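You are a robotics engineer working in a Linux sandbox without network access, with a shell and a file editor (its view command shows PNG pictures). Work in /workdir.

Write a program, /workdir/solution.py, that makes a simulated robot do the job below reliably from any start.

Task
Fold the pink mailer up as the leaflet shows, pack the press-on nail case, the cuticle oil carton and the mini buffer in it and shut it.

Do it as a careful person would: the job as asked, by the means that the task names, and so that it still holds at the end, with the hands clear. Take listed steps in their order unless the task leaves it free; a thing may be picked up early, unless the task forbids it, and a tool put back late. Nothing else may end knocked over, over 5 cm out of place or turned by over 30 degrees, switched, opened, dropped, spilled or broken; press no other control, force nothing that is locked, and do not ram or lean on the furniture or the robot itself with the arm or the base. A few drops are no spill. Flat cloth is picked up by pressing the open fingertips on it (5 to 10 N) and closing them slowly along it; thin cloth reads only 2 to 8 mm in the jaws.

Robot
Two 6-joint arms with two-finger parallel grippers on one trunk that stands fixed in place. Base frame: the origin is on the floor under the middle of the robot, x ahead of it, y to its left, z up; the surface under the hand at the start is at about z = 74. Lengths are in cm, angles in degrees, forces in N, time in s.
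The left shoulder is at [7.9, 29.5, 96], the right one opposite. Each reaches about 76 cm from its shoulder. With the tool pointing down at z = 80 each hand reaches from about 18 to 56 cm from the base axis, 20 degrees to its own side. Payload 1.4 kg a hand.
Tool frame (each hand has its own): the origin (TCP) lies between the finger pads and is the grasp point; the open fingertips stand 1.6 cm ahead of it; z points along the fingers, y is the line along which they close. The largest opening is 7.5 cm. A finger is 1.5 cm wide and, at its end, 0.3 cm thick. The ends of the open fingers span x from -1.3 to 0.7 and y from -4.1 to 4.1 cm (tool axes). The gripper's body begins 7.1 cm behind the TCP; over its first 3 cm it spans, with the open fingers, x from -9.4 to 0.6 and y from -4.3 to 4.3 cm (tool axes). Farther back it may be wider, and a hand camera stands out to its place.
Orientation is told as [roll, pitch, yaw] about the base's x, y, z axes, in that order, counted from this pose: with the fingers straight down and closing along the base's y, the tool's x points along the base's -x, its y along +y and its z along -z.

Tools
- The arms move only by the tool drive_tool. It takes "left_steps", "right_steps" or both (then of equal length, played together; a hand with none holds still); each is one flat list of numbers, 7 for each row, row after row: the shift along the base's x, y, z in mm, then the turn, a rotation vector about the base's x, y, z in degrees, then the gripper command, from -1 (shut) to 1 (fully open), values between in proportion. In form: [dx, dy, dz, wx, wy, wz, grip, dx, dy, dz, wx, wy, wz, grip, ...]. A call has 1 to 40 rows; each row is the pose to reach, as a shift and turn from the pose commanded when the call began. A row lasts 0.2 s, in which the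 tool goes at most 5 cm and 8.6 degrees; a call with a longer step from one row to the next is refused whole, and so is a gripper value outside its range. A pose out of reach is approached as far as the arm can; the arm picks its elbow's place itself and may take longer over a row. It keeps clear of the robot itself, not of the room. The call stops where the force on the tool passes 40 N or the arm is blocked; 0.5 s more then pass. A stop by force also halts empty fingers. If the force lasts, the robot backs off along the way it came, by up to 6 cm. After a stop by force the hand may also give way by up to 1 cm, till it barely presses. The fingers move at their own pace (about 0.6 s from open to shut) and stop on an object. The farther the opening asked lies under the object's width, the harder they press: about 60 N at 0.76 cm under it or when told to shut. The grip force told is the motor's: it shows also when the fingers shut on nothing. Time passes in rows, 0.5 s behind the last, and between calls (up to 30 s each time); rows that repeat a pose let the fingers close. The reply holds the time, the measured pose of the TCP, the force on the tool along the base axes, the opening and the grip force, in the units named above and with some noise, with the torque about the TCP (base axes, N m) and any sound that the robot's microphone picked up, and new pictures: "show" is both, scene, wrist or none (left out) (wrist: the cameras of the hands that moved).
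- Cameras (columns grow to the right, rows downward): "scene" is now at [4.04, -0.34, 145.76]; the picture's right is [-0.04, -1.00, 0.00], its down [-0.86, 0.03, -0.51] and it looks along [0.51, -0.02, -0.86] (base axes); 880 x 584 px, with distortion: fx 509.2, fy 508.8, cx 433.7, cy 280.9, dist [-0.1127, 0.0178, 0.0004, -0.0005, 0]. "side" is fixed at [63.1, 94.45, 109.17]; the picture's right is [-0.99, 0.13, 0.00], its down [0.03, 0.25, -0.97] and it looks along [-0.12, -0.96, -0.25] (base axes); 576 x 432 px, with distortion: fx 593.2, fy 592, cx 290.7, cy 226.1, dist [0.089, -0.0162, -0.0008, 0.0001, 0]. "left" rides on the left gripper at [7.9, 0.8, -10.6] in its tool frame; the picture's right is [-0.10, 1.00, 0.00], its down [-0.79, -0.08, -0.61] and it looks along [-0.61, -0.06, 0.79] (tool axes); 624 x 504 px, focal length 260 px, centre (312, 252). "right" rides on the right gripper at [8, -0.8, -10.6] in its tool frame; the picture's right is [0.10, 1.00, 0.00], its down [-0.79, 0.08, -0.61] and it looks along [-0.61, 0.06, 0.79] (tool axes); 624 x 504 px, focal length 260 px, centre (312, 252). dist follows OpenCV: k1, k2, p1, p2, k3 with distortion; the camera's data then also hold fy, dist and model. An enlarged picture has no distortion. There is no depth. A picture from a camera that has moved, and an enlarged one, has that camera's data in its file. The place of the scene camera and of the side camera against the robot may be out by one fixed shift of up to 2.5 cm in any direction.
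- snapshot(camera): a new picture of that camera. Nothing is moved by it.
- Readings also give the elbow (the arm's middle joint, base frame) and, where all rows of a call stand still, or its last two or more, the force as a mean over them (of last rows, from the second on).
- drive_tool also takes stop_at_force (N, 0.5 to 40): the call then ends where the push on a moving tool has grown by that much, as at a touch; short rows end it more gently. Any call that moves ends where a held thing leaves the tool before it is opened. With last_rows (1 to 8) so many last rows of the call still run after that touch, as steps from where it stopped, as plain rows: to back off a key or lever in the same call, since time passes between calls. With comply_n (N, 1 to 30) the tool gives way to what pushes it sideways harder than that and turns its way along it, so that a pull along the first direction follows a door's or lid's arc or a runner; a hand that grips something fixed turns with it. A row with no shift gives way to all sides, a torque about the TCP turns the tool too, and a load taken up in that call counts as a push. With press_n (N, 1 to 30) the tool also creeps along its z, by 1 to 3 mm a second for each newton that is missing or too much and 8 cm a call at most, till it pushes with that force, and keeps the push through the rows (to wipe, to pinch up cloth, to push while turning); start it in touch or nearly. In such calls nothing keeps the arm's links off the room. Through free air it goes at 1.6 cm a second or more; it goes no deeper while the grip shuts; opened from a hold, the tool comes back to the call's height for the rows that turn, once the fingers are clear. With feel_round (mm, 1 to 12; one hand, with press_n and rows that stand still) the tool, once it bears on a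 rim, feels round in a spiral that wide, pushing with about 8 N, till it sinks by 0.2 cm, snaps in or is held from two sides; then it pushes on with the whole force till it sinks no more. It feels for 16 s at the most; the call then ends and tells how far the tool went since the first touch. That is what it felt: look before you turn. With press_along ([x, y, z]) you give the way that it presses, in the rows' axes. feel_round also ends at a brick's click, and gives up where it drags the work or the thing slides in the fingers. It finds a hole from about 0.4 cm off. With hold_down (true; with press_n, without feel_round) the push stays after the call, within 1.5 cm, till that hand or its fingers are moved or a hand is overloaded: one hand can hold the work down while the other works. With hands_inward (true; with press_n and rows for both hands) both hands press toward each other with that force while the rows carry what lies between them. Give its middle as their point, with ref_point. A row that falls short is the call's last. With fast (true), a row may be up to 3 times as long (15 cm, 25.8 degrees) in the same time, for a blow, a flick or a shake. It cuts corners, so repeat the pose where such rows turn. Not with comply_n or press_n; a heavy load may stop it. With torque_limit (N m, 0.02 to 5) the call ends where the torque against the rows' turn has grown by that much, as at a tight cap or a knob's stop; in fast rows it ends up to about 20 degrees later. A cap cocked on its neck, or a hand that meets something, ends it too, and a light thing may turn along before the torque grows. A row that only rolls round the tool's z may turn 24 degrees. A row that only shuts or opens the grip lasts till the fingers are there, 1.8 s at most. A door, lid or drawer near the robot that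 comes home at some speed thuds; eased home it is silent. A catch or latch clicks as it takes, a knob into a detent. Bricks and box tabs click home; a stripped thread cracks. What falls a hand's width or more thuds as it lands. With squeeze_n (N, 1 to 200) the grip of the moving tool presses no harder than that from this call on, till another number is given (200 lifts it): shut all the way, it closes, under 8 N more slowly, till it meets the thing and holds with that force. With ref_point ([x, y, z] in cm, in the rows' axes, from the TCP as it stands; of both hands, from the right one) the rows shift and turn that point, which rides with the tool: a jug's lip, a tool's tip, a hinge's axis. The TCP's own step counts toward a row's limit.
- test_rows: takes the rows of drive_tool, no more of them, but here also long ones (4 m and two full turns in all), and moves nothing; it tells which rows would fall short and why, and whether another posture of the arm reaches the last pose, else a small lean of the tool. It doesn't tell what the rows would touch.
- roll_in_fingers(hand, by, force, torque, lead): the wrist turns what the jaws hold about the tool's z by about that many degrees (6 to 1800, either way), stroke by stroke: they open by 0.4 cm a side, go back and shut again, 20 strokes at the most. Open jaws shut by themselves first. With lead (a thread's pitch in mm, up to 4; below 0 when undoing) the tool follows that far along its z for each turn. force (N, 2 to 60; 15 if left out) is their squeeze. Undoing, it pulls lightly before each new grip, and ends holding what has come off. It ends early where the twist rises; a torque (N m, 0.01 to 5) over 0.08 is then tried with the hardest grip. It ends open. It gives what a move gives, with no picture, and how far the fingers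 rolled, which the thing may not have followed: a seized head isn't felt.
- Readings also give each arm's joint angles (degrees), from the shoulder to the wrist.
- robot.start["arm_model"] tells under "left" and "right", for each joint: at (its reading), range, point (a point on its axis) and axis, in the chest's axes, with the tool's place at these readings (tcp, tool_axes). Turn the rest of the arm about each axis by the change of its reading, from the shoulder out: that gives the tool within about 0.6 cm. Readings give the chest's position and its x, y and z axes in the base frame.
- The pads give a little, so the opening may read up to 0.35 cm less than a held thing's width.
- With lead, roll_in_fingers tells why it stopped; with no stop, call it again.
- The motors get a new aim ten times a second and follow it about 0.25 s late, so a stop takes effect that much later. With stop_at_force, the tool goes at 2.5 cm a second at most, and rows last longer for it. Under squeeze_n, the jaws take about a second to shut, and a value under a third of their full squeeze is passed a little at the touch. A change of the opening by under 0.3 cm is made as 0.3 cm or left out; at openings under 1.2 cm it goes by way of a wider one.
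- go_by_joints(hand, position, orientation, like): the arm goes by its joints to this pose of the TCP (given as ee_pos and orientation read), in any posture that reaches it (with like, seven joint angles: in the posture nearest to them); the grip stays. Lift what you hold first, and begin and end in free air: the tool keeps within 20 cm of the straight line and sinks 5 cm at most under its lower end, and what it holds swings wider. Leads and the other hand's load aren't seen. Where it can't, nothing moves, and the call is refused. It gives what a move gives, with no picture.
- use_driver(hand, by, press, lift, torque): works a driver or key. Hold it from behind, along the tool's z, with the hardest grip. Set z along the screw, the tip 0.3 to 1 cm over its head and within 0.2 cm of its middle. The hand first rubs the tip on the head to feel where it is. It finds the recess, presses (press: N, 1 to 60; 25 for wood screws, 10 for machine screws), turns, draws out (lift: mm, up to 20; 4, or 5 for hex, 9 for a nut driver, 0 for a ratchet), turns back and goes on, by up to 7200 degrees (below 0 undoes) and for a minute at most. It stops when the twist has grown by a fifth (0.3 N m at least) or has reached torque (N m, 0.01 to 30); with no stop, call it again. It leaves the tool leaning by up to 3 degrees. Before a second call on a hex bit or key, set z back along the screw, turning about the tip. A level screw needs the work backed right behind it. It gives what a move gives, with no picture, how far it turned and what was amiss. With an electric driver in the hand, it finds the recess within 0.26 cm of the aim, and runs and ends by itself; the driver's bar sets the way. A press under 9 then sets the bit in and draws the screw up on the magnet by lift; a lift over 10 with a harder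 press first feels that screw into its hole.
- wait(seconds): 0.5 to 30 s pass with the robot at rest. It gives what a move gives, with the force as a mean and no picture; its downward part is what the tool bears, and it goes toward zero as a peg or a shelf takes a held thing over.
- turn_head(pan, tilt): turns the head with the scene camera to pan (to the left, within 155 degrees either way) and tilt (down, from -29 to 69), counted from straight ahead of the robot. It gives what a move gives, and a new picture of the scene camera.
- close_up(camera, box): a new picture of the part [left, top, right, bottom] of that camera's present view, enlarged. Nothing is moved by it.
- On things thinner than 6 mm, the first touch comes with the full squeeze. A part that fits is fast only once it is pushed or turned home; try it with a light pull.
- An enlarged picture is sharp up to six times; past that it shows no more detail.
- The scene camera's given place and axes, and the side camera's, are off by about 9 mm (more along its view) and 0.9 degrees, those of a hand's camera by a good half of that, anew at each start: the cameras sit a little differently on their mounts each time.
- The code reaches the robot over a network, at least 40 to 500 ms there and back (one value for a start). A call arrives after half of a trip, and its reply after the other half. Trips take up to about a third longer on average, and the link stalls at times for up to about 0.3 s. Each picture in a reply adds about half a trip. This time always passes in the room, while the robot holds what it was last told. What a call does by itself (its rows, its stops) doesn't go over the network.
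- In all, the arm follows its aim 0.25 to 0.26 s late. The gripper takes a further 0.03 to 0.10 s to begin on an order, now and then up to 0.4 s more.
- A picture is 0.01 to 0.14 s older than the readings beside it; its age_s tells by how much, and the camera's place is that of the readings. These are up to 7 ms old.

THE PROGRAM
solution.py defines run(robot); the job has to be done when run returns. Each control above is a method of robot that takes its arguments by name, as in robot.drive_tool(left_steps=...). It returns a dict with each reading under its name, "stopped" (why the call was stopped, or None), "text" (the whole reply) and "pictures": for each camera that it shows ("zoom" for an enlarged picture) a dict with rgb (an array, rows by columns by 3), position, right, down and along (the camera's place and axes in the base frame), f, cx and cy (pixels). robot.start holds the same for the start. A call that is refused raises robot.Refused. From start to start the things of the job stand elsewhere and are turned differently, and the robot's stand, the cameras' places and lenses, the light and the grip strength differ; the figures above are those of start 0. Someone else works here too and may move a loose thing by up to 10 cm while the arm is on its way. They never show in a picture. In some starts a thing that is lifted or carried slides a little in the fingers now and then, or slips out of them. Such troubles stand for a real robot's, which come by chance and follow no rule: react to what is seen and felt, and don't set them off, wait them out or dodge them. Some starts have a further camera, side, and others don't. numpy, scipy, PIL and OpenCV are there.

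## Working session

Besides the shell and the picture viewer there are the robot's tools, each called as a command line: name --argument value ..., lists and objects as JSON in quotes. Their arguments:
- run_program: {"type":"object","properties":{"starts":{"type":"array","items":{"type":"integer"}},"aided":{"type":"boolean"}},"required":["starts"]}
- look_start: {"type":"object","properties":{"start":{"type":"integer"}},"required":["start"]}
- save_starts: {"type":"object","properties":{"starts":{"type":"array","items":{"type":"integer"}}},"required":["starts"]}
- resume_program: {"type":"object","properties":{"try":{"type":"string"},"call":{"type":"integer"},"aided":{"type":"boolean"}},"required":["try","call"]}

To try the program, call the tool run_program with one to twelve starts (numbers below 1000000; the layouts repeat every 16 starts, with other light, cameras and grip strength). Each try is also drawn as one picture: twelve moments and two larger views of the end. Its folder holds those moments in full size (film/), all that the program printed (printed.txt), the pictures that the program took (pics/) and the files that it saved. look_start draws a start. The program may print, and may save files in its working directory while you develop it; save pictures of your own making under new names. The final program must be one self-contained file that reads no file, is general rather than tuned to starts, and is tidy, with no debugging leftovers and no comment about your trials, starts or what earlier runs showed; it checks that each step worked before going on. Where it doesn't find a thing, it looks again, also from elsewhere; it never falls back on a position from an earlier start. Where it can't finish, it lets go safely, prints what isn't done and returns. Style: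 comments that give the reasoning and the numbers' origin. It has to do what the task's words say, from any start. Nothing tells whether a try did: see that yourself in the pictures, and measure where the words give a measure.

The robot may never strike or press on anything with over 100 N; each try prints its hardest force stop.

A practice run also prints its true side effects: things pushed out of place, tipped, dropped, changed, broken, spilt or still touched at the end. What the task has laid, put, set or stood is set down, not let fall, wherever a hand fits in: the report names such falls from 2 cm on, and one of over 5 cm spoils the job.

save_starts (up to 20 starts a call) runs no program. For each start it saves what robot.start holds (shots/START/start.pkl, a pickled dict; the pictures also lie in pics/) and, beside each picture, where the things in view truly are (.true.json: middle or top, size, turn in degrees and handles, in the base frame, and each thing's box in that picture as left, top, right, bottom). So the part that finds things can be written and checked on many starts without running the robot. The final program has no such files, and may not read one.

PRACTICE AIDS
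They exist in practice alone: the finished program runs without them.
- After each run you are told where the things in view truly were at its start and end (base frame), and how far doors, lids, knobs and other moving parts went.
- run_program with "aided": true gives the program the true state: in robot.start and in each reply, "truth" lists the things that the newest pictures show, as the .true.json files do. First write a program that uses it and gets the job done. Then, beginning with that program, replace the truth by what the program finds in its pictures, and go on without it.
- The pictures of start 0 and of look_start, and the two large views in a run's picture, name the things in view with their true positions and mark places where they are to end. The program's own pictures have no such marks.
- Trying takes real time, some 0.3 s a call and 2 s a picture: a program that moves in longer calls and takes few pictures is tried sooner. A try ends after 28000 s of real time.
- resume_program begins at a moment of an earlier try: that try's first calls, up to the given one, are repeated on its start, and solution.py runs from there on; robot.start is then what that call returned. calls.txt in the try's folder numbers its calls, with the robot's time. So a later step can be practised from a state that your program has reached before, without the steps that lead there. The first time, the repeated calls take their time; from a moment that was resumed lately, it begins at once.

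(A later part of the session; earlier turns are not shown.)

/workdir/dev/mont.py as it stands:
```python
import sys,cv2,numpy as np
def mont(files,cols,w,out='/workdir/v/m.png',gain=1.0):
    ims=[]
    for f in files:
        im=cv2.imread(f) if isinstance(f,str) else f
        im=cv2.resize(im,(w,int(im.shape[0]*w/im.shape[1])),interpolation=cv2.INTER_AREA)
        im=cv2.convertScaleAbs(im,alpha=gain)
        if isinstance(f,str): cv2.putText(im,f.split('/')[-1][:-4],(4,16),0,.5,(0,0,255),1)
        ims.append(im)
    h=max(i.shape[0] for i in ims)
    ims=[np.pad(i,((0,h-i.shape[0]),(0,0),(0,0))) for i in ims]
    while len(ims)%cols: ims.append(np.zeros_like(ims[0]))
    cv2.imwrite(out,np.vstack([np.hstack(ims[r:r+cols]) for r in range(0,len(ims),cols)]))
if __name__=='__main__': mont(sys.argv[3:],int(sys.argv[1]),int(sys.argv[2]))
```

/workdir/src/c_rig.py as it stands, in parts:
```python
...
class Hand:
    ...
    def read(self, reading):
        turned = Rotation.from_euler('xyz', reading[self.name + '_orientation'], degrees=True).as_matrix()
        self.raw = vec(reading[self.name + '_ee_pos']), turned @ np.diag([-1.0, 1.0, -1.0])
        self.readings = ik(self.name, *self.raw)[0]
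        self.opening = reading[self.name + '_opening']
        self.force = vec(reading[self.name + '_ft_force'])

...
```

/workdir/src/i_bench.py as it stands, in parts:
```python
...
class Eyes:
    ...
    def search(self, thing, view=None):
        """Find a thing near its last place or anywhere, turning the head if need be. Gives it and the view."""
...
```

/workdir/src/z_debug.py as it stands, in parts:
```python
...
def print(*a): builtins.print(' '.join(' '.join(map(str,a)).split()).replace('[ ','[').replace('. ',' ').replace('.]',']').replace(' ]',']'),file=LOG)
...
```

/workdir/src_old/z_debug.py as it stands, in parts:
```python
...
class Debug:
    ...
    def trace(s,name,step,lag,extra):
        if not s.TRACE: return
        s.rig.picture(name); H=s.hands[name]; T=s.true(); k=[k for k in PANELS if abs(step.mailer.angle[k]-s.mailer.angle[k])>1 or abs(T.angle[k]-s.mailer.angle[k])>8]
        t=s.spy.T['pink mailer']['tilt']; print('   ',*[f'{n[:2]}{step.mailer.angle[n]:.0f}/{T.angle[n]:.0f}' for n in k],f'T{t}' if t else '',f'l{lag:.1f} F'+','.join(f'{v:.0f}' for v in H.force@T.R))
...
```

```bash
cd /workdir/runs; ls 130_start37/pics | grep -E "^38|^39"; ls 130_start33/pics | grep -E "^57"; ls 130_start38/pics | grep -E "^37"; python3 /workdir/dev/mont.py 3 620 130_start37/fit0380.jpg 130_start33/fit0571.jpg 130_start38/fit0372.jpg 130_start37/pics/385_left.png 130_start33/pics/576_left.png 130_start38/pics/377_left.png; cat /workdir/src/c_rig.py
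```

```text
381_zoom.json
381_zoom.png
382_left.json
382_left.png
387_right.json
387_right.png
395_zoom.json
395_zoom.png
396_left.json
396_left.png
578_scene.json
578_scene.png
579_zoom.json
579_zoom.png
375_left.json
375_left.png
378_zoom.json
378_zoom.png
379_left.json
379_left.png
# ---------------------------------------------------------------- moving

# Friction stops each joint this far short of its aim (read off aim and arrival in free moves, less a sixth).
SLACK = vec(0.28, 1.15, 0.85, 1.1, 1.0, 0.9)
# How far the joints' readings (degrees) and the head's camera (cm) are usually off, and the noise of a pose that a hand's camera gives.
USUAL_ERROR, SIGHTING_NOISE = vec(0.5, 0.6, 0.5, 2.7, 1.3, 2.5, 1.2, 1.2, 0.8), vec(0.3, 0.3, 0.3, 0.8, 0.8, 0.8)
HARDEST = 24  # N; with the friction in the readings this stays under the robot's stop at 40
# A pose to reach (None keeps the last), the force of the fingertips there, and the mailer as it then is.
Step = namedtuple('Step', 'p R jaws push mailer', defaults=(None, None, None, ZERO, None))
# A pose as it is commanded, the hand's state with it, and the number of the step that it leads to.
Row = namedtuple('Row', 'p R jaws state step')


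def in_small_steps(steps):
    """The same path with a step about every millimetre."""
    path = [steps[0]]
    for a, b in zip(steps, steps[1:]):
        turn, n = rotvec(b.R @ a.R.T), int(10 * norm(b.p - a.p)) + 1
        path += [Step(a.p + k * (b.p - a.p), spin(k * turn) @ a.R, a.jaws + k * (b.jaws - a.jaws), a.push + k * (b.push - a.push),
                      a.mailer.toward(b.mailer.angle, k)) for k in np.arange(1, n + 1) / n]
    return path


class Hand:
    """What is known of one hand. Poses are true ones: readings put right by the joints' bias and by what its camera last saw."""

    def __init__(self, name, reading):
        self.name = name
        self.bias, self.shift, self.turn = np.zeros(6), np.zeros(3), np.eye(3)
        self.mounts, self.fixes, self.causes = [], np.zeros((0, 6)), np.zeros((0, 9))
        self.read(reading)
        self.jaws = self.opening
        self.resume()

    def read(self, reading):
        turned = Rotation.from_euler('xyz', reading[self.name + '_orientation'], degrees=True).as_matrix()
        self.raw = vec(reading[self.name + '_ee_pos']), turned @ np.diag([-1.0, 1.0, -1.0])
        self.readings = ik(self.name, *self.raw)[0]
        self.opening = reading[self.name + '_opening']
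        self.force = vec(reading[self.name + '_ft_force'])

    def resume(self):
        """After a stop the robot's aim is where the hand is."""
        self.joints, self.heading, self.push = self.readings, np.zeros(6), ZERO

    def check_aim(self):
        """Rows count from the last command, so an error in what that was would last. In free air it shows, beyond 4 mm of friction."""
        self.joints = self.readings + (self.joints - self.readings) * 0.4 / max(norm(self.pose[0] - self.aim[0]), 0.4)

    def pose_at(self, joints):
        p, R = fk(self.name, joints + self.bias)
        return p + self.shift, self.turn @ R

    @property
    def pose(self):
        return self.pose_at(self.readings)

    @property
    def aim(self):
        return self.pose_at(self.joints)

    @property
    def state(self):
        return self.joints, self.heading, self.push

    def errors(self):
        """The joints' bias and the head's offset that best explain all that the camera has shown so far."""
        A, y = self.causes, (self.fixes / SIGHTING_NOISE).ravel()
        return np.split(np.linalg.solve(A.T @ A + np.diag(USUAL_ERROR ** -2), A.T @ y), [6])

    def put_right(self, shift, turn):
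        p, R = self.pose[0] + shift, turn @ self.pose[1]
        self.fixes = np.vstack([self.fixes, np.r_[p - self.raw[0], rotvec(R @ self.raw[1].T)]])
        self.causes = np.vstack([self.causes, np.c_[slopes(self.name, self.readings), np.eye(6, 3)] / SIGHTING_NOISE[:, None]])
        self.bias = self.errors()[0]
        expected, Q = fk(self.name, self.readings + self.bias)
        self.shift, self.turn = p - expected, R @ Q.T

    def forget_posture(self):
        """What the bias does not explain holds only near the posture in which it was seen."""
        self.shift, self.turn = self.errors()[1], np.eye(3)

    def command(self, p, R, push):
        q = ik(self.name, p - self.shift, self.turn.T @ R)[0] - self.bias
        self.heading = np.clip(self.heading + (q - self.joints) / 0.15, -1, 1)
        self.joints, self.push = q, push
        return self.commanded()

    def commanded(self):
        """Each joint is led by its slack and by what it yields to the push, so that the hand keeps its pose."""
        q = self.joints + SLACK * self.heading + give(self.name, self.joints, self.push)
        # Where a wrist joint would pass its limit, the whole hand is shifted instead.
        (p, R), (_, Q) = fk(self.name, q), fk(self.name, np.r_[q[:3], np.clip(q[3:], RANGES[3:, 0] + 2, RANGES[3:, 1] - 2)])
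        return p + TIP * (R - Q)[:, 2], Q


class Rig:
    """The robot's calls, and the newest readings."""

    def __init__(self, robot):
        self.robot = robot
        self.hands = {name: Hand(name, robot.start) for name in HANDS}
        self.clicks = 0

    def call(self, name, **args):
        try:
            reply = getattr(self.robot, name)(**args)
        except self.robot.Refused as refusal:
            for hand in self.hands.values():
                hand.resume()
            raise Failed(f'the robot refused a call: {refusal}') from refusal
        for hand in self.hands.values():
            if hand.name + '_ee_pos' in reply:
                hand.read(reply)
        self.clicks += sum(line.count('click') for line in reply['text'].splitlines() if 'heard' in line)
        return reply

    def picture(self, camera):
        return self.call('snapshot', camera=camera)['pictures'][camera]

    def rows(self, hand, steps, stride):
        """Rows through steps, by stride cm a row at most; 3.5 N of push count as a centimetre."""
        rows = [Row(*hand.commanded(), hand.jaws, hand.state, 0)]
        for number, step in enumerate(steps):
            (p, R), push = hand.aim, hand.push
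            shift, turn = (ZERO if step.p is None else step.p - p), (ZERO if step.R is None else rotvec(step.R @ R.T))
            hand.jaws = hand.jaws if step.jaws is None else step.jaws
            n = int(max(norm(shift + (step.push - push) / 3.5) / stride, norm(turn) / 7) - 1e-3) + 1
            for k in np.arange(1, n + 1) / n:
                (a, Ra), (b, Rb) = rows[-1][:2], hand.command(p + shift * k, spin(turn * k) @ R, push + (step.push - push) * k)
                w = rotvec(Rb @ Ra.T)
                parts = int(max(norm(b - a) / 4.9, norm(w) / 8.5)) + 1
                rows += [Row(a + (b - a) * j, spin(w * j) @ Ra, hand.jaws, hand.state, number) for j in np.arange(1, parts + 1) / parts]
        return rows

    def move(self, name, steps, stride=2.5, rest=0, **options):
        hand = self.hands[name]
        rows = self.rows(hand, steps, stride)
        rows += rows[-1:] * rest
        for first in range(0, len(rows) - 1, 40):
            reply = self.drive(name, rows[first:first + 41], **options)
            short = re.search(r'out of reach.*?\(row (\d+): (.*?);', reply['text'])
            if reply['stopped']:
                hand.resume()
                # Card that open jaws lean on counts as held, and the robot stops when it gives way. That is no harm.
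                left = re.search(r'row (\d+).*held thing left', reply['stopped'])
                if left and hand.jaws > 0:
                    return self.move(name, steps[rows[first + int(left[1])].step:], stride, rest, **options)
                raise Failed(f"the {name} hand stopped: {reply['stopped']}")
            if short:
                p, R, _, (hand.joints, hand.heading, hand.push), _ = rows[first + int(short[1]) - 1]
                if 'meet' in short[2]:
                    # Right at the robot's guard the next move might be refused too.
                    away = vec(2, 0, 0) if 'body' in short[2] else vec(0, -2 * MIRROR[name], 0)
                    self.drive(name, [(p, R), (p + away, R, hand.jaws)])
                    hand.joints = hand.joints + ik(name, p + away, R)[0] - ik(name, p, R)[0]
                raise OutOfReach(f'the {name} hand fell short: {short[2]}')

    def drive(self, name, rows, **options):
        """One call, from the pose in the first row through the poses and openings in the others."""
        p0, R0 = rows[0][:2]
        numbers = [float(v) for p, R, jaws, *_ in rows[1:] for v in (*(10 * (p - p0)), *rotvec(R @ R0.T), np.clip(2 * jaws / WIDE - 1, -1, 1))]
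        return self.call('drive_tool', **{name + '_steps': numbers}, **options)

    def go(self, name, p=None, R=None, jaws=None, push=ZERO, **options):
        self.move(name, [Step(p, R, jaws, push)], **options)

    def follow(self, name, steps, pace=1.3, most=4.5, finger=ZERO):
        """Work along a path against a load that is only roughly known. Gives the mailer as far as it was bent.

        The aim gains a pace with each call, but in the direction that the path has where the lagging hand truly is.
        If only one finger works, its side is given, so that the jaws may open or close on the way.
        """
        hand, path = self.hands[name], in_small_steps(steps)
        P = vec([step.p + fingertip(step.R, step.jaws, finger) for step in path])
        along = np.r_[0, np.cumsum(norm(np.diff(P, axis=0)))]
        tangents, i, lag, force, aside = unit(np.gradient(P, axis=0)), 0, 0.0, 0.0, np.zeros(3)
        while along[-1] - along[i] > 0.25 and lag < most and norm(hand.push) < HARDEST - 2 and norm(hand.force) < 29:
            k = min(np.searchsorted(along, along[i] + pace), len(P) - 1)
            soft, ahead = compliance(name, ik(name, path[k].p, path[k].R)[0]), tangents[k]
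            # The arm is far stiffer in some directions, so the push that would undo a lag is kept within 30 degrees of the path.
            way = np.linalg.solve(soft, ahead)
            way = ahead + at_most(way / (way @ ahead) - ahead, 0.58)
            push = at_most(path[k].push + force * way + at_most(np.linalg.solve(soft, aside), 8), HARDEST)
            try:
                self.move(name, [path[k]._replace(push=push)], stride=0.7)
            except OutOfReach:
                lag = most
            tip = hand.pose[0] + fingertip(hand.pose[1], hand.opening, finger)
            i += np.argmin(norm(P[i:k + 25] - tip))
            behind = max(along[k] - along[i], 0.3) if k == len(P) - 1 else along[k] - along[i]
            lag, force, aside = lag + behind, force + behind / (ahead @ soft @ way), aside + 0.6 * (P[i] - tip)
            aside = at_most(aside - tangents[i] * (aside @ tangents[i]), 2.5)
        return path[i].mailer

    def settle(self, name, step, within=0.2, tries=2):
        """Add what the hand still lacks of a pose to its aim. More than friction explains is a touch, and is left."""
        hand = self.hands[name]
        for _ in range(tries):
            p, R = hand.pose
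            error = rotvec(step.R @ R.T)
            if norm(step.p - p) > 1.3 or (norm(step.p - p) < within and norm(error) < 2.5):
                break
            self.go(name, hand.aim[0] + 0.9 * (step.p - p), spin(0.7 * error) @ hand.aim[1], push=hand.push)

[ WARN:0@0.021] global loadsave.cpp:275 findDecoder imread_('130_start37/pics/385_left.png'): can't open/read file: check file path/integrity
Traceback (most recent call last):
  File "/workdir/dev/mont.py", line 14, in <module>
    if __name__=='__main__': mont(sys.argv[3:],int(sys.argv[1]),int(sys.argv[2]))
                             ~~~~^^^^^^^^^^^^^^^^^^^^^^^^^^^^^^^^^^^^^^^^^^^^^^^^
  File "/workdir/dev/mont.py", line 6, in mont
    im=cv2.resize(im,(w,int(im.shape[0]*w/im.shape[1])),interpolation=cv2.INTER_AREA)
                            ^^^^^^^^
AttributeError: 'NoneType' object has no attribute 'shape'
```

View /workdir/v/m.png

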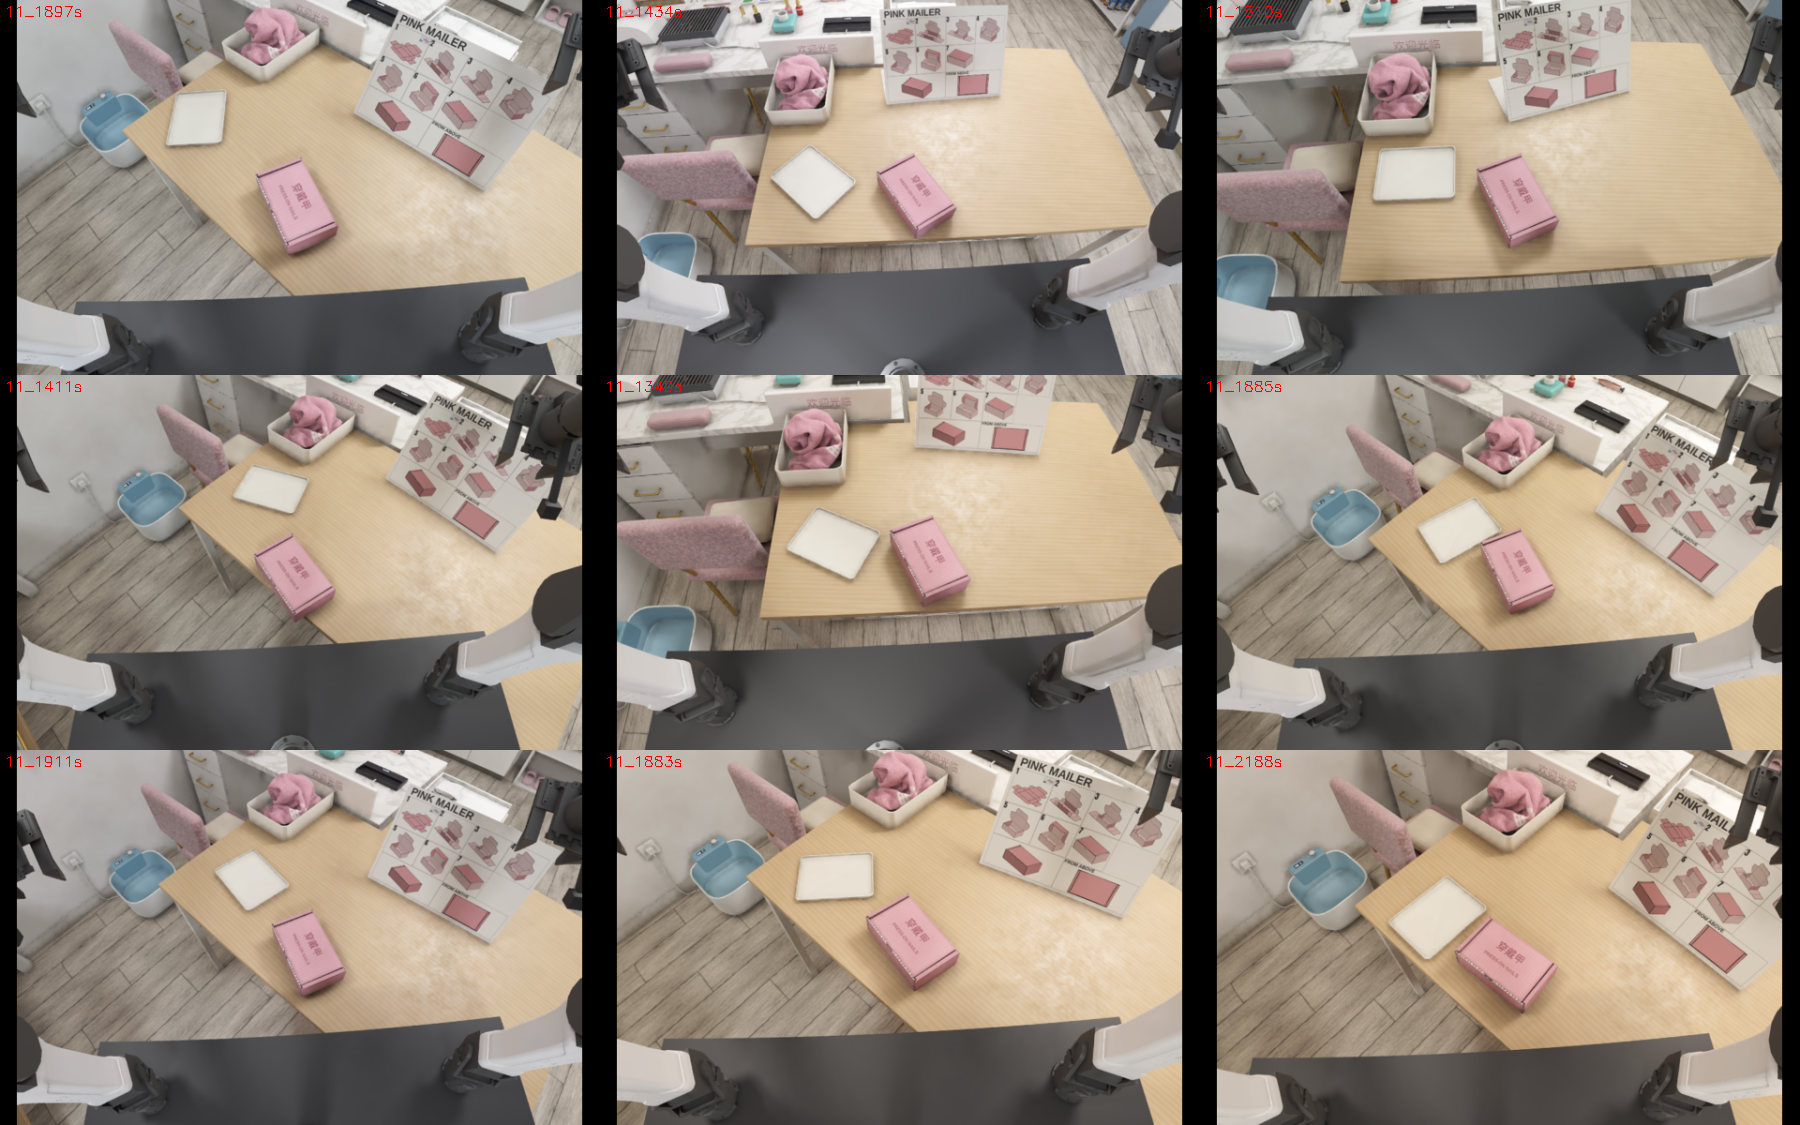

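```bash
cd /workdir/src; ./lg 130_start36 468 665 | grep -v " look\| grip" | cut -c1-250; grep -n "^468 PLAN" /workdir/runs/130_start36/log.txt; ./tt2 130_start36 507 516
```

```text
468 measure l 0.7 back~51/51 bearL~91/91 {bearL=91}
== 468 roll the side walls in 2437s
468 PLAN roll_over 0.4 l| r
481 measure l 0.6 fearL~94/91 bearL~94/91 {back=88 bearR=95 yaw=-78}
489-503 follow outerL 87/91 topL 57/28 innerL 13/8 [-2.9 -0.3 3.4] {back=76 fearR=87 bearR=104 fearL=106 bearL=95 outerL=91 topL=28 innerL=8 x=38.6 y=
506 measure l 0.5 fearR~98/87 bearR~93/106 bearL~92/107 outerL~93/91 innerL~20/9 {back=90 bearR=106 fearL=98 bearL=107 topL=33}
>> 507 left the arm would meet the other arm; short by 0.5 cm and 2.0 degrees)
506-509 follow outerL 88/91 topL 62/92 innerL 13/9 [5.5 -0.9 8.6] {fearL=96 bearL=102 topL=92}
>> 510 left the arm would meet the robot's body; short by 0.6 cm and 0.0 degrees)
Trying to roll the side walls in: the left hand fell short: the arm would meet the robot's body.
>> 517 left the arm would meet the other arm; short by 0.6 cm and 1.0 degrees)
528 stock front~85/86 back~69/66 fearR~100/72 outerL~50/51 topL~32/51 innerL~31/6 {back=66 fearR=72 bearR=90 fearL=91 bearL=91 outerL=51 topL=51 inner
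== 528 roll the side walls in 2660s
528 SLIDE [37.6 -26.9 -69.8] [43 -12 -90] [4 -8.6] front
541 stock topL~29/51 innerL~28/6 {back=60 x=43.8 y=-12.2 yaw=-91}
541 PLAN roll_over 1.5 l| r
551 measure l 0.7 lid~-74/-67 fearR~66/72 wingR~97/91 fearL~96/90 bearL~94/91 topL~27/51 innerL~29/6 {back=84 bearR=94}
553-560 follow outerL 87/82 topL 57/74 innerL 14/9 [-5.1 -3 1.4] {back=73 bearR=96 outerL=82 topL=74 innerL=9}
563 measure l 0.4 fearR~65/72 wingR~97/91 outerL~82/82 topL~44/73 innerL~43/9 {back=86}
563-568 follow outerL 90/90 topL 99/98 innerL 52/57 [1.3 1.5 4.5] {outerL=90 topL=98 innerL=57}
582 stock front~90/86 back~90/86 outerL~90/90 {bearR=90 topL=70 innerL=107}
== 582 turn the ears in 2857s
582 SLIDE [43.6 -13 -90.6] [43 -12 -100] [6.5 -8.6] front
594 stock back~90/83 fearR~83/72 {front=90 back=83 y=-11.5 yaw=-100}
594 PLAN swing_in 0.7 r| l
604-609 follow fearR 169/167 [1.2 5.8 -3.4] {fearR=167}
613 measure r 0.7 back~90/83 lid~-75/-67 fearR~92/95 {fearR=95}
== 613 roll the side walls in 2961s
613 PLAN press_top 2.5 r [-9.2 0] z[-0.2 0 -1] x[1 -0 -0.2]
630 stock front~84/84 back~72/67 bearL~90/83 outerL~49/49 innerL~58/65 {outerL=49 topL=48 innerL=65}
== 630 roll the side walls in 3014s
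630 PLAN roll_over 1.5 l| r
640 measure l 0.3 fearL~97/90 bearL~114/83 {back=86 bearR=94}
641-646 follow outerL 78/50 [-15.8 -10.6 19.8] {bearR=97 fearL=115 bearL=116 topL=94 innerL=22 y=-12.6}
649 measure l 1.9 fearL~95/117 outerL~48/50 topL~62/96 innerL~61/20 {bearL=119 topL=96 innerL=20}
Trying to roll the side walls in: the outer wall did not rise.
665 stock front~84/84 back~73/68 bearL~101/91 outerL~48/48 innerL~55/49 {back=68 bearR=90 fearL=91 bearL=91 topL=58 innerL=49}
== 665 roll the side walls in 3168s
665 PLAN roll_over 1.5 l| r
121:468 PLAN roll_over 0.4 l [-22.9 0] z[-0 0.5 -0.9] x[-0 -0.9 -0.5] | r [12.4 8.3] z[0 0.7 -0.7] x[-0 -0.7 -0.7]
508 l [-12.7 0.3 6.9] [-0 -0.3 -0] [-2 -1 -1] p[2 -0 -4] F[6 -1 9] o7.45
511 l [-10.4 1.1 6.8] [-0.7 0.4 -0.8] [-2 2 -1] p[1 -0 -5] F[-11 -2 6] o2.55
512 l [-10.4 1.2 7] [-0.7 0.3 -1] [-2 2 -0] F[-8 -3 2] o2.58
513 l [-10.6 1.2 7.6] [0.1 0 -0.6] [-0 -0 -0] F[-6 0 1] o2.55
514 l [-11 1.3 7.9] [0.4 -0 -0.3] [-0 -1 -0] F[-16 -0 0] o2.55
515 l [-11.2 1.3 7.6] [0.6 -0 0] [-1 -1 -0] F[6 0 3] o7.45
516 l [-11.4 -1.8 12.4] [0.1 -0.5 1.3] [-1 -0 -1] F[7 -0 0] o7.47
```

```bash
cd /workdir/src; sed -n '345,496p' h_ways.py; sed -n '95,204p' g_plan.py
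```

```text
            return centre + (0.25 + np.abs(R[..., 2:, 1]) * jaws / 2) * UP + corner_drop(R) - TIP * R[..., 2], R
        p, R = pose(thing.centre, thing.R, spot[..., 0], wide)
        yield Step(p + 7 * UP, R, wide, ZERO, mailer)
        yield Step(p + 2.5 * UP, R, wide, ZERO, mailer)
        yield Step(p, R, wide, ZERO, mailer)
        yield Step(*pose(thing.centre, thing.R, spot[..., 0], width), width, ZERO, mailer)
        if goals:
            p, R = pose(mailer.on('base', spot[..., 2:4], CARD / 2), mailer.R @ spin(spot[..., 4:] * UP), spot[..., 1], width)
            yield Step(p + 7.7 * UP, R, width, ZERO, mailer)
            yield Step(p + 3 * UP, R, width + 0.9, ZERO, mailer)
            yield Step(p, R, width + 0.9, ZERO, mailer)
    # Jaws that lean across the thing still have to meet both its sides: open, one may be 1.3 cm higher than the other.
    most = atan2(1.3, wide)
    spots = vec([(a, b, *goal) for a, b, goal in product((0, -most, most), (0, -16, 16), goals or [()])])
    cost = np.abs(spots[:, 0]) / most * 0.7 + np.abs(spots[:, 1]) / 50
    return Way(steps, turns((0, 1), (0,), (0, -15, 15, -30, 30), (0, 180)), spots, ('table', *SIZES), cost=cost)


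def look_in():
    """A hand's camera looks steeply down into the mailer."""
    def steps(mailer, turn, spot):
        R = mailer.R @ turn
        yield Step(mailer.on('base', spot, 24) + 8 * R[..., 0] * (1, 1, 0) - R @ CAMERA, R, WIDE, ZERO, mailer)
    R, lean = leaning((0, 15, 30))
    aimed = R[:, 2] @ unit(-CAMERA) < -cos(43)
    return Way(steps, (R[aimed], lean[aimed] / 40), [(0, 0)])


HANDLES = {'wingR': [(10.6, 18.5)], 'wingL': [(-10.6, 18.5)], 'front': [(u, -8.6) for u in (-6.5, -4, 4, 6.5)]}
ON_LID = {side: press_on(list(product(s * vec(-5, -1, 3), (10, 15, 19)))) for side, s in SIGN.items()}
BY_BACK = press_on(list(product((0, 2, 4, 6), (-2,))))
BY_FRONT, AFTER_ROCKING = (press_on(list(product((-4, 0, 4), (-0.5,))), after=way) for way in (None, rock_back()))
# The farther aside the base is held, the more a push on the front wall turns it.
ON_BASE = press_on(list(product((-5, -2, 0, 2, 5), (2.5,))), cost=(0.7, 0.2, 0, 0.2, 0.7))
RIGHTING = press_on(list(product((-4, 0, 4), (0, 1.5))), 7)
AT_SIDE = take_wall('outerL', [(-12.6, v) for v in (-2, 0, 2)])
AT_FRONT = take_wall('front', HANDLES['front'])
ON_BOX = [AT_FRONT] + [press_top(side, 9.4, 13, -4.3, (0, -20, 20, -31, 31, -42, 42)) for side in SIGN]
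AT_EAR = take_ear('R')
Z_FOLDS = [z_fold(140, wing, lid) for wing in (94, 80) for lid in (24, 38)]
EASE_WING = {name: [carry(name, PANELS[name][2], SLANTS, HANDLES[name], [], -8)] for name in ('wingR', 'wingL')}
# A crease has some play. The lid is left at the front end of its play, so that it does not give way when the flap is laid over.
BEND_TUCK = [carry('tuck', (0, 1), SLANTS, [(u, 25.6) for u in (-4, 0, 4)], [{'lid': -92, 'tuck': 150}, {'lid': -25, 'tuck': 82}], askew)
             for askew in (25, -20)]


# ---------------------------------------------------------------- where to work

def apart(pose, other):
    """How far poses (x, y, yaw) are from each other; 4 degrees count as a centimetre."""
    off = vec(pose) - other
    return np.hypot(norm(off[..., :2]), wrap(off[..., 2]) / 4)


def handles(mailer):
    """The panels by which the mailer can be slid and turned."""
    return ['front'] if mailer.angle['front'] > 55 else [name for name in ('wingR', 'wingL') if mailer.angle[name] > 55]


class Slides:
    """The poses within the hands' reach to which the mailer can be slid without touching anything, and the ways there."""

    GRID = np.stack(np.meshgrid(np.arange(22, 56, 1.5), np.arange(-33, 13, 1.5), np.arange(-200, -44, 5), indexing='ij'), -1)
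    POSES, NODES = GRID.reshape(-1, 3), np.arange(GRID.size // 3).reshape(GRID.shape[:3])

    def __init__(self, space, mailer):
        self.mailer, self.first = mailer, self.node(mailer.pose)
        self.room = self.clearances(space).ravel()
        a = self.NODES[1:-1, 1:-1, 1:-1].ravel()
        a, b = np.repeat(a, 27), (a[:, None] + self.NODES[:3, :3, :3].ravel() - self.NODES[1, 1, 1]).ravel()
        free = np.minimum(self.room[a], self.room[b]) > min(0.3, self.room[self.first] - 0.1)
        a, b = a[free], b[free]
        cost = apart(self.POSES[a], self.POSES[b]) * (1 + 2 * (worry(self.room[a]) + worry(self.room[b])) ** 2)
        self.before = csgraph.dijkstra(csr_matrix((cost, (a, b)), (len(self.room),) * 2), False, self.first, True)[1]

    def clearances(self, space):
        """Flat card passes under the robot's chest, and raised card over the tray. The base may jut over the table's edge."""
        table, X = space.table, self.mailer.local(self.mailer.rims())
        ground, things = table.map.points(), [thing for thing in space.things.values() if self.mailer.gap('base', thing.centre) > 1]
        maps = np.stack([np.min([table.free, box_gap(ground, *TRUNK)] + [thing.gap(ground) for thing in things], 0),
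                         np.minimum(table.free, ground[..., 0] - CHEST[1][0]), table.inside + 4.5])
        kinds = [X[X[:, 2] < 4], X[X[:, 2] > 3], self.mailer.local(self.mailer.outline('base'))]
        places = np.pad(self.GRID[:, :, :1, :2], ((0, 0), (0, 0), (0, 0), (0, 1)))
        return np.stack([np.min([table.map.read(image, places + points @ rot(UP, yaw).T).min(-1) for image, points in zip(maps, kinds) if len(points)], 0)
                         for yaw in self.GRID[0, 0, :, 2]], -1)

    def node(self, pose):
        return np.argmin(apart(pose, self.POSES))

    def state(self, pose):
        return self.mailer.moved(pose, pose[2])

    def stands(self, home):
        nodes = self.NODES[::2, ::2, ::2].ravel()
        poses = self.POSES[nodes[(self.before[nodes] >= 0) & (self.room[nodes] > 1)]]
        return map(self.state, poses[np.argsort(apart(home, poses))[:90]])

    def path(self, goal):
        nodes = [np.argmin(apart(goal.pose, self.POSES) + 99 * (self.before < 0))]
        while self.before[nodes[0]] >= 0:
            nodes.insert(0, self.before[nodes[0]])
        poses = self.POSES[nodes]
        poses[1:-1] = (poses[:-2] + 2 * poses[1:-1] + poses[2:]) / 4
        return [self.mailer, *map(self.state, poses[:0:-2][::-1])]

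    def looped(self, path):
        """Pressed card turns with the fingers only while it slides, by 2 degrees to the centimetre. Loops make up the distance."""
        poses = np.unwrap([state.pose for state in path], axis=0, period=360)
        loops = round((abs(poses[-1, 2] - poses[0, 2]) / 2 - norm(poses[-1, :2] - poses[0, :2])) / (2 * np.pi * LOOP) + 0.4)
        if loops < 1:
            return path
        k = np.linspace(0, 1, 10 * loops + 1)
        line = np.transpose([np.interp(k, np.linspace(0, 1, len(path)), column) for column in poses.T])
        ways = [line + LOOP * (arm_plane(phase + 360 * loops * k)[0] - arm_plane(phase + 0 * k)[0]) for phase in range(0, 360, 45)]
        return [*map(self.state, min(ways, key=lambda way: sum(worry(self.room[self.node(pose)]) for pose in way)))]


def best_stand(space, mailer, home, works, inertia=0.5):
    """A score and a pose near home with room for all works, or else for the first ones.

    A work is the angles that it starts from, its ways and its holds.
    """
    def score(state, bonus, floor):
        bonus, room = bonus - 0.035 * apart(home, state.pose) - sum(max(0, 1 - apart(pose, state.pose) / 4) for pose in space.cramped), enough
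        for k, (angles, ways, holds) in enumerate(hardest_first):
            if room + bonus > floor:
                plan = choose(space, state.but(**angles), ways, holds)
                room = min(room, plan.room if plan else -2)
                if room + bonus <= floor:
                    hardest_first.insert(0, hardest_first.pop(k))
        return room + bonus - 5 * (room < 0.2)
    hardest_first, enough = list(works), 1.3
    best = score(mailer, inertia, -np.inf), mailer
    for state in Slides(space, mailer).stands(home) if best[0] < enough else ():
        best = max(best, (score(state, 0, best[0]), state), key=lambda pair: pair[0])
    return best if best[0] > -2 or len(works) == 1 else best_stand(space, mailer, home, works[:(len(works) + 1) // 2], inertia)


def plan_slide(space, mailer, goal):
    """The grip that slides the mailer to a goal, or as far toward it as one grip reaches. A handle is better than friction."""
    slides, spots = Slides(space, mailer), list(product((-5, 0, 5), (-3, 3, 9)[:2 + (mailer.angle['back'] < 7)]))
    path, (force, jaws) = slides.path(goal), (19, WIDE) if abs(wrap(goal.yaw - mailer.yaw)) > 5 else (12, 0)
    for by_handle, share in product((True, False), (1, 0.75, 0.5, 0.3)):
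        part = path[:1 + int(np.ceil(share * (len(path) - 1)))]
        ways = ([take_wall(name, HANDLES[name], part) for name in handles(mailer)] if by_handle
                else [press_on(spots, force, slides.looped(part) if share > 0.3 else part, jaws=jaws)])
        plan = choose(space, mailer, ways, [])
        if plan and plan.room > 0.4:
            return plan
    raise Failed('no hand can slide the mailer to where there is room')


            P, R = map(np.array, zip(start, *up, *across, *down, goal))
            room = self.room(hand, P, R, jaws, mailer, None, other)
            # The ends are as close to things as the work needs; from there the clearance has to grow.
            wanted = np.min([np.full(len(P), 2.0)] + [room[i] + 0.3 * norm(P - P[i]) for i in (0, -1)], 0)
            lack = (wanted - room).max() + max(0.0, min(room[0], 0) - room.min())
            if best is None or lack < best[0] - 0.1:
                best = lack, [*up, *across[::3], *down, goal], room.min() - min(room[0], 0)
            if best[0] < 0.25:
                break
        return best[1:]


def turns(out, leans, tilts, twists):
    """Tool axes in the mailer's frame, and a cost: leaning toward out and along the crease, closing along out."""
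    out = vec(*out, 0)
    lean, tilt, twist = vec(list(product(leans, tilts, twists))).T
    along = np.cross(UP, out)
    R = spin(np.outer(lean, along)) @ spin(np.outer(tilt, out)) @ spin(np.outer(twist, UP)) @ axes(-UP, along)
    return R, np.abs(lean - leans[0]) / 80 + np.abs(tilt) / 80 + np.abs(wrap(twist, 180)) / 200


def leaning(leans, headings=8, rolls=12):
    """Tool axes that lean by these angles in every direction and are rolled every way, and their leans."""
    lean, heading, roll = vec([c for c in product(leans, np.arange(headings) * 360 / headings, np.arange(rolls) * 360 / rolls)
                               if c[0] or not c[1]]).T
    return spin(arm_plane(heading)[0] * lean[:, None]) @ spin(np.outer(roll, UP)) @ axes(-UP, vec(1, 0, 0)), lean


class Way:
    """A piece of work and the ways to do it. steps(mailer, turn, spot) gives its poses, for one choice or for many.

    held_for is the number of steps that need the other hand's hold, and after is a way that the same hand takes first.
    """

    def __init__(self, steps, turned, spots, touching=(), pinched=None, cost=0.0, held_for=None, after=None):
        self.steps, self.touching, self.pinched, self.held_for, self.after = steps, touching, pinched, held_for, after
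        self.turn, self.cost = np.repeat(turned[0], len(spots), 0), np.add.outer(turned[1], cost + np.zeros(len(spots))).ravel()
        self.spot = np.tile(vec(spots), (len(turned[0]), 1))

    def allowance(self, name):
        return PINCHING if name == self.pinched else AT_WORK * (name in self.touching)


class Plan:
    """One way, the hand that takes it, and the other hand's hold."""

    def __init__(self, way, i, hand, hold, room, score):
        self.way, self.i, self.hand, self.hold, self.room, self.score = way, i, hand, hold, room, score

    def steps(self, mailer):
        return list(self.way.steps(mailer, self.way.turn[self.i], self.way.spot[self.i]))


def alone(space, mailer, way, hand, other=None, like=None):
    """The best way for one hand beside the balls of the other arm, with the tool turned much like a given one."""
    steps = list(way.steps(mailer, way.turn, way.spot))
    room = space.rate(hand, steps, way, other)
    score = -worry(room) - way.cost - (0 if like is None else norm(rotvec(steps[0].R @ like.T)) / 60)
    i = np.argmax(np.where(room > 0, score, room - 99))
    return Plan(way, i, hand, None, room[i], score[i])


def hold_options(space, mailer, holds, hand, states, held):
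    """The holds that have room in all these states of the mailer, cheapest first: cost, room, way, number, pose, jaws and push."""
    options = []
    for hold in holds:
        if hold.after and alone(space, mailer, hold.after, hand).room < 0.5:
            continue
        first, second, *_, last = hold.steps(mailer, hold.turn, hold.spot)
        room = space.rate(hand, [first, second] + [last._replace(mailer=state) for state in states], hold)
        cost = hold.cost + worry(room) - 0.8 * (np.arange(len(room)) == held.i if held and held.way is hold and held.hand == hand else 0)
        options += [(cost[j], room[j], hold, j, last.p[j], last.R[j], last.jaws, last.push) for j in np.flatnonzero(room > -0.5)]
    return sorted(options, key=lambda option: option[0])[:400]


def choose(space, mailer, ways, holds, held=None):
    """The best pair of a way to work and a hold for the other hand. held is a hold that a hand has already."""
    best = None

    def beats(cost):
        return -cost > (best.score + 0.03 if best else -99)
    for way, hand in product(ways, HANDS):
        steps = list(way.steps(mailer, way.turn, way.spot))
        room = space.rate(hand, steps, way)
        cost, steps = way.cost + worry(room), steps[:way.held_for]
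        order = [i for i in np.argsort(cost) if room[i] > -0.5 and beats(cost[i])]
        # The cheapest choices are much alike, and may all be in the holder's way.
        order = order[:15] + order[15:215:1 + len(order[15:215]) // 45]
        if order and not holds:
            best = Plan(way, order[0], hand, None, room[order[0]], -cost[order[0]])
        options = order and hold_options(space, mailer, holds, OTHER[hand], [steps[k].mailer for k in (0, len(steps) // 2, -1)], held)
        if not options:
            continue
        costs, rooms, kinds, numbers, P, R, jaws, pushes = map(np.array, zip(*options))
        # The arms have to stay apart both as they are and as they are commanded.
        holder = [space.bulk(OTHER[hand], P, R, jaws, led * (pushes + brace(steps) * (pushes[:, 2:] < -15))) for led in (0, 1)]
        for i in order:
            j = np.flatnonzero(beats(costs + cost[i] + worry(4)))
            if len(j):
                *poses, push = map(np.array, zip(*[(step.p[i], step.R[i], step.jaws, (step.push + 0 * step.p)[i]) for step in steps]))
                gaps = np.min([ball_gaps(Y[j], r, space.bulk(hand, *poses, led * push)[0].reshape(-1, 3), np.tile(r, len(steps))) - 1.2 - 0.8 * led
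                               for led, (Y, r) in enumerate(holder)], 0)
                total = cost[i] + costs[j] + worry(np.minimum(gaps - 1, 4))
                k = np.argmin(total)
                if beats(total[k]):
                    hold = Plan(kinds[j[k]], numbers[j[k]], OTHER[hand], None, rooms[j[k]], 0)
                    best = Plan(way, i, hand, hold, min(room[i], hold.room, gaps[k]), -total[k])
    return best
```

```bash
cd /workdir/src; ./tt2 130_start36 567 575;  ./tt2 130_start36 617 624; cat > t4.py <<'E'
import glob,re,sys
for d in sorted(sum([glob.glob(f'/workdir/runs/{r}_*') for r in sys.argv[1:]],[])):
    T=open(d+'/trace.txt').read().splitlines(); L=open(d+'/log.txt').read()
    clicks={int(m[1]):m[2].count('click') for m in re.finditer(r'>> (\d+) .*?heard: (.*)',L)}
    for i,l in enumerate(T):
        if re.search(r'push\[-?0 -?0 -10\]',l) and i+3<len(T) and re.search(r'push\[-?0 -?0 -12\]',T[i+1]):
            o=[]
            for l in T[i-2:i+4]:
                n=int(l.split()[0]); tip=re.search(r'tip\[(.*?)\]',l)[1].split(); op=re.search(r' o([\d.]+) g([\d.]+)',l)
                o.append(f"{tip[2]}/{op[1]}/{float(op[2]):.0f}"+'*'*clicks.get(n,0))
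            print(d.split('/')[-1].replace('_start',':'),l.split()[1],tip[0],*o)
E
python3 t4.py 125 130
```

```text
567 l [-8.8 -1.7 2.1] [0.2 -0.2 0.4] [-0 1 -1] p[-0 1 -5] F[1 1 4] o3.3
569 l [-8.9 -1.9 1.8] [0.3 -0.1 0.1] [-0 0 -1] p[0 0 -8] F[3 3 13] o2.55
570 l [-9.9 -1.6 2.1] [0.1 -0.2 -0.3] [-1 0 -0] p[0 0 -4] F[6 4 2] o0.88
571 l [-9.9 -1.7 1.9] [0.1 0.1 0.2] [-0 0 1] p[0 0 -10] F[8 6 8] o0.88
572 l [-10 -1.8 1.8] [0.1 0.2 0.2] [-0 0 1] p[0 0 -12] F[6 2 10] o0.88
573 l [-10.1 -1.9 1.8] [0.2 0.3 0.3] [-0 0 1] p[0 0 -13] F[4 1 9] o0.88
574 l [-10 -1.9 1.7] [0.1 0.3 0.3] [-0 0 1] p[0 0 -14] F[8 4 11] o0.88
575 l [-10.5 -2.4 1.3] [0.5 0.5 0.4] [1 -0 0] F[2 2 -2] o2.77
618 r [-9.1 0.2 9.8] [-0.1 -0.2 -0.1] [-0 0 0] F[9 -8 -2] o0.0
620 r [-8.4 -0.5 7.2] [-0.7 0.5 0.5] [1 2 -0] F[-7 6 1] o0.0
621 r [-9.5 0 7.5] [-0.3 0.4 0.6] [1 1 -0] F[-1 1 -2] o0.0
622 r [-9.5 0.2 7.5] [-0 0.2 0.8] [1 1 -0] F[-9 8 -1] o0.0
623 r [-9 0.1 7.7] [-0.2 0.2 0.7] [1 1 -0] F[-8 7 -1] o0.0
624 r [-9 0.1 7.8] [-0.3 0.2 0.7] [1 1 -0] F[-8 8 0] o0.0Traceback (most recent call last):
  File "/workdir/src/t4.py", line 10, in <module>
    o.append(f"{tip[2]}/{op[1]}/{float(op[2]):.0f}"+'*'*clicks.get(n,0))
                         ~~^^^
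TypeError: 'NoneType' object is not subscriptable
```

```bash
cd /workdir/src; sed -i 's/ g(\[\\d.\]+)/ g(\\S+)/; s/{float(op\[2\]):.0f}/{op[2]}/' t4.py; sed -i "s/op=re.search(r' o(\[\\\\d.\]+) g(\\\\S+)',l)/op=re.search(r' o([\\\\d.]+) ?(g\\\\d+|)',l)/" t4.py; python3 t4.py 125 130
```

```text
125:16 l -10 2/2.55/ 2.2/0.88/ 2.1/0.92/ 2/0.95/** 1.7/0.95/ 1.7/0.95/
125:16 r 9.5 2.2/2.72/ 2.2/0.85/ 2.1/0.92/ 2/0.95/** 2/0.92/ 1.9/0.95/
125:18 l -9.4 2.2/2.55/ 2.2/0.87/ 2.1/0.9/ 1.9/0.96/** 1.2/0.96/ 0.9/0.96/
125:18 r 9.7 2.2/2.55/ 2.3/0.87/ 2.3/0.9/ 2.1/0.93/** 2.1/0.93/ 2/0.96/
125:22 l -9.8 1.9/2.52/ 2.2/0.85/ 2/0.92/ 1.9/0.95/** 1.8/0.95/ 1.7/0.95/
125:24 l -9.8 1/2.6/ 1/0.84/ 0.9/0.92/ 0.8/0.97/ 0.6/0.97/ 0.3/0.97/
125:24 l -6 2.7/2.54/ 1.5/0.0/ 0.9/0.0/ 0.9/0.0/ 0.9/0.0/ 0.9/0.0/
125:24 l -6.1 2.6/2.58/ 1.3/0.0/ 0.9/0.0/ 0.8/0.0/ 0.8/0.0/ 0.8/0.0/
125:24 l -6 2.7/2.6/ 1.3/0.0/ 0.9/0.0/ 0.8/0.0/ 0.8/0.0/ 0.8/0.0/
125:24 l -6 2.7/2.56/ 1.3/0.0/ 0.9/0.0/ 0.8/0.0/ 0.8/0.0/ 0.8/0.0/
125:25 l -9.6 1.8/2.64/ 1.9/0.84/ 1.7/0.91/ 1.1/0.96/** 0.7/0.96/ 0.7/0.94/
125:25 r 9.5 2.2/2.52/ 2.3/0.84/ 2.2/0.91/ 2.2/0.94/ 2.2/0.94/ 2.1/0.94/
125:27 l -9.7 1.6/2.55/ 1.7/0.87/ 1.7/0.9/ 1.4/0.96/** 1.4/0.93/ 1.2/0.96/
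125:27 r 9.6 2.1/2.73/ 2.1/0.87/ 2.1/0.87/ 2.1/0.87/ 2/0.87/ 2/0.87/
125:28 l -9.6 2/2.66/ 2.2/0.83/ 2.1/0.9/ 2/0.94/ 2/0.94/ 1.9/0.94/
125:28 r 9.5 2.1/2.7/ 2.2/0.86/ 2.1/0.9/ 2.1/0.94/ 2/0.94/ 2/0.94/
125:30 l -9.4 1.5/2.68/ 1.4/0.86/** 1.2/0.92/ 0.5/0.97/ 0.3/0.95/ 0.3/0.95/
125:30 r 9.6 2.1/2.74/ 2.1/0.84/ 2/0.91/ 1.9/0.94/** 1.9/0.94/ 1.8/0.94/
125:31 l -9.5 0.9/2.64/ 0.8/0.85/ 0.7/0.9/ 0.6/0.94/ 0.6/0.94/ 0.6/0.94/
125:31 r 9.5 1.9/2.65/ 1.9/0.85/ 1.9/0.92/ 1.8/0.94/** 1.8/0.94/ 1.8/0.94/
130:32 l -10 1.9/2.57/g10 2/0.86/g58 1.9/0.9/g14 1.8/0.94/g7 1.7/0.94/g7** 1.3/0.97/g5
130:32 r 9.5 0.9/2.61/g0 0.9/0.86/g59 0.8/0.9/g13 0.5/0.94/g7** 0.5/0.94/g7 0.5/0.94/g6
130:33 l -9.7 0.8/2.6/g0 0.8/0.85/g56 0.7/0.9/g14 0.7/0.92/g7 0.6/0.92/g6 0.6/0.92/g5
130:34 l -9.8 1.7/2.54/g8 1.6/0.84/g54 1.4/0.9/g14 0.7/0.93/g7** 0.7/0.93/g6 0.7/0.93/g5
130:34 r 9.4 2/2.7/g5 2/0.87/g55 2/0.93/g14 1.9/0.96/g7 1.9/0.96/g6** 1.8/0.99/g5
130:35 l -9.8 1.1/2.58/g2 1.1/0.82/g58 1/0.9/g12 0.8/0.93/g8 0.5/0.93/g5** 0.5/0.93/g4
130:35 r 9.4 1.7/2.65/g4 1.7/0.86/g43 1.7/0.86/g42 1.7/0.85/g43 1.7/0.85/g42 1.7/0.85/g42
130:36 l -10 1.8/2.55/g10 2.1/0.88/g36 1.9/0.88/g36 1.8/0.88/g36 1.8/0.88/g36 1.7/0.88/g35
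130:37 l -9.7 1.3/2.58/g0 1.4/0.84/g58 1.3/0.89/g13 1.2/0.91/g7 1.2/0.91/g7 1.2/0.91/g6
130:38 l -9.9 1.8/2.55/g10 2/0.86/g56 1.8/0.91/g14 1.7/0.97/g8** 1/0.99/g5 0.7/0.99/g5
130:38 r 9.2 1.2/2.64/g0 1.1/0.84/g57 1/0.91/g12 0.7/0.93/g6** 0.7/0.93/g6 0.7/0.93/g5
130:39 l -9.7 1.8/2.68/g5 1.9/0.84/g56 1.8/0.92/g12 1.6/0.92/g6** 1.6/0.92/g7 1.1/0.96/g5
130:39 r 9.3 1.7/2.64/g4 1.6/0.88/g44 1.6/0.92/g14 1.2/0.96/g8** 0.8/0.96/g5 0.7/0.96/g5
130:42 l -9.9 1.7/2.59/g9 1.7/0.83/g55 1.5/0.9/g12 0.8/0.94/g7** 0.5/0.94/g6 0.4/0.94/g6
130:42 r 9.4 1.4/2.59/g1 1.4/0.83/g56 1.3/0.9/g14 1.1/0.94/g6** 1/0.94/g7 1/0.94/g4
130:44 l -9.8 2/2.65/g4 2.3/0.85/g53 2.1/0.91/g14 1.9/0.95/g7** 1.9/0.94/g7 1.8/0.94/g6
130:44 r 9.4 2.1/2.69/g4 2.2/0.86/g53 2.1/0.91/g13 1.9/0.94/g7** 1.9/0.94/g7 1.9/0.95/g6
130:45 l -10 1.9/2.57/g10 2.1/0.86/g41 2/0.91/g12 1.9/0.94/g6 1.8/0.94/g7 1.8/0.96/g5**
130:45 r 9.3 2/2.71/g7 2.1/0.86/g53 2/0.91/g13 1.9/0.96/g7** 1.8/0.96/g7 1.8/0.96/g5
130:47 l -9.7 1.9/2.69/g5 2/0.87/g59 1.9/0.92/g12 1.8/0.95/g6** 1.7/0.95/g7 1.6/0.98/g5
130:47 r 9.4 2/2.69/g4 2.1/0.87/g57 2.1/0.9/g12 2/0.95/g7** 2/0.95/g7 2/0.95/g6
```

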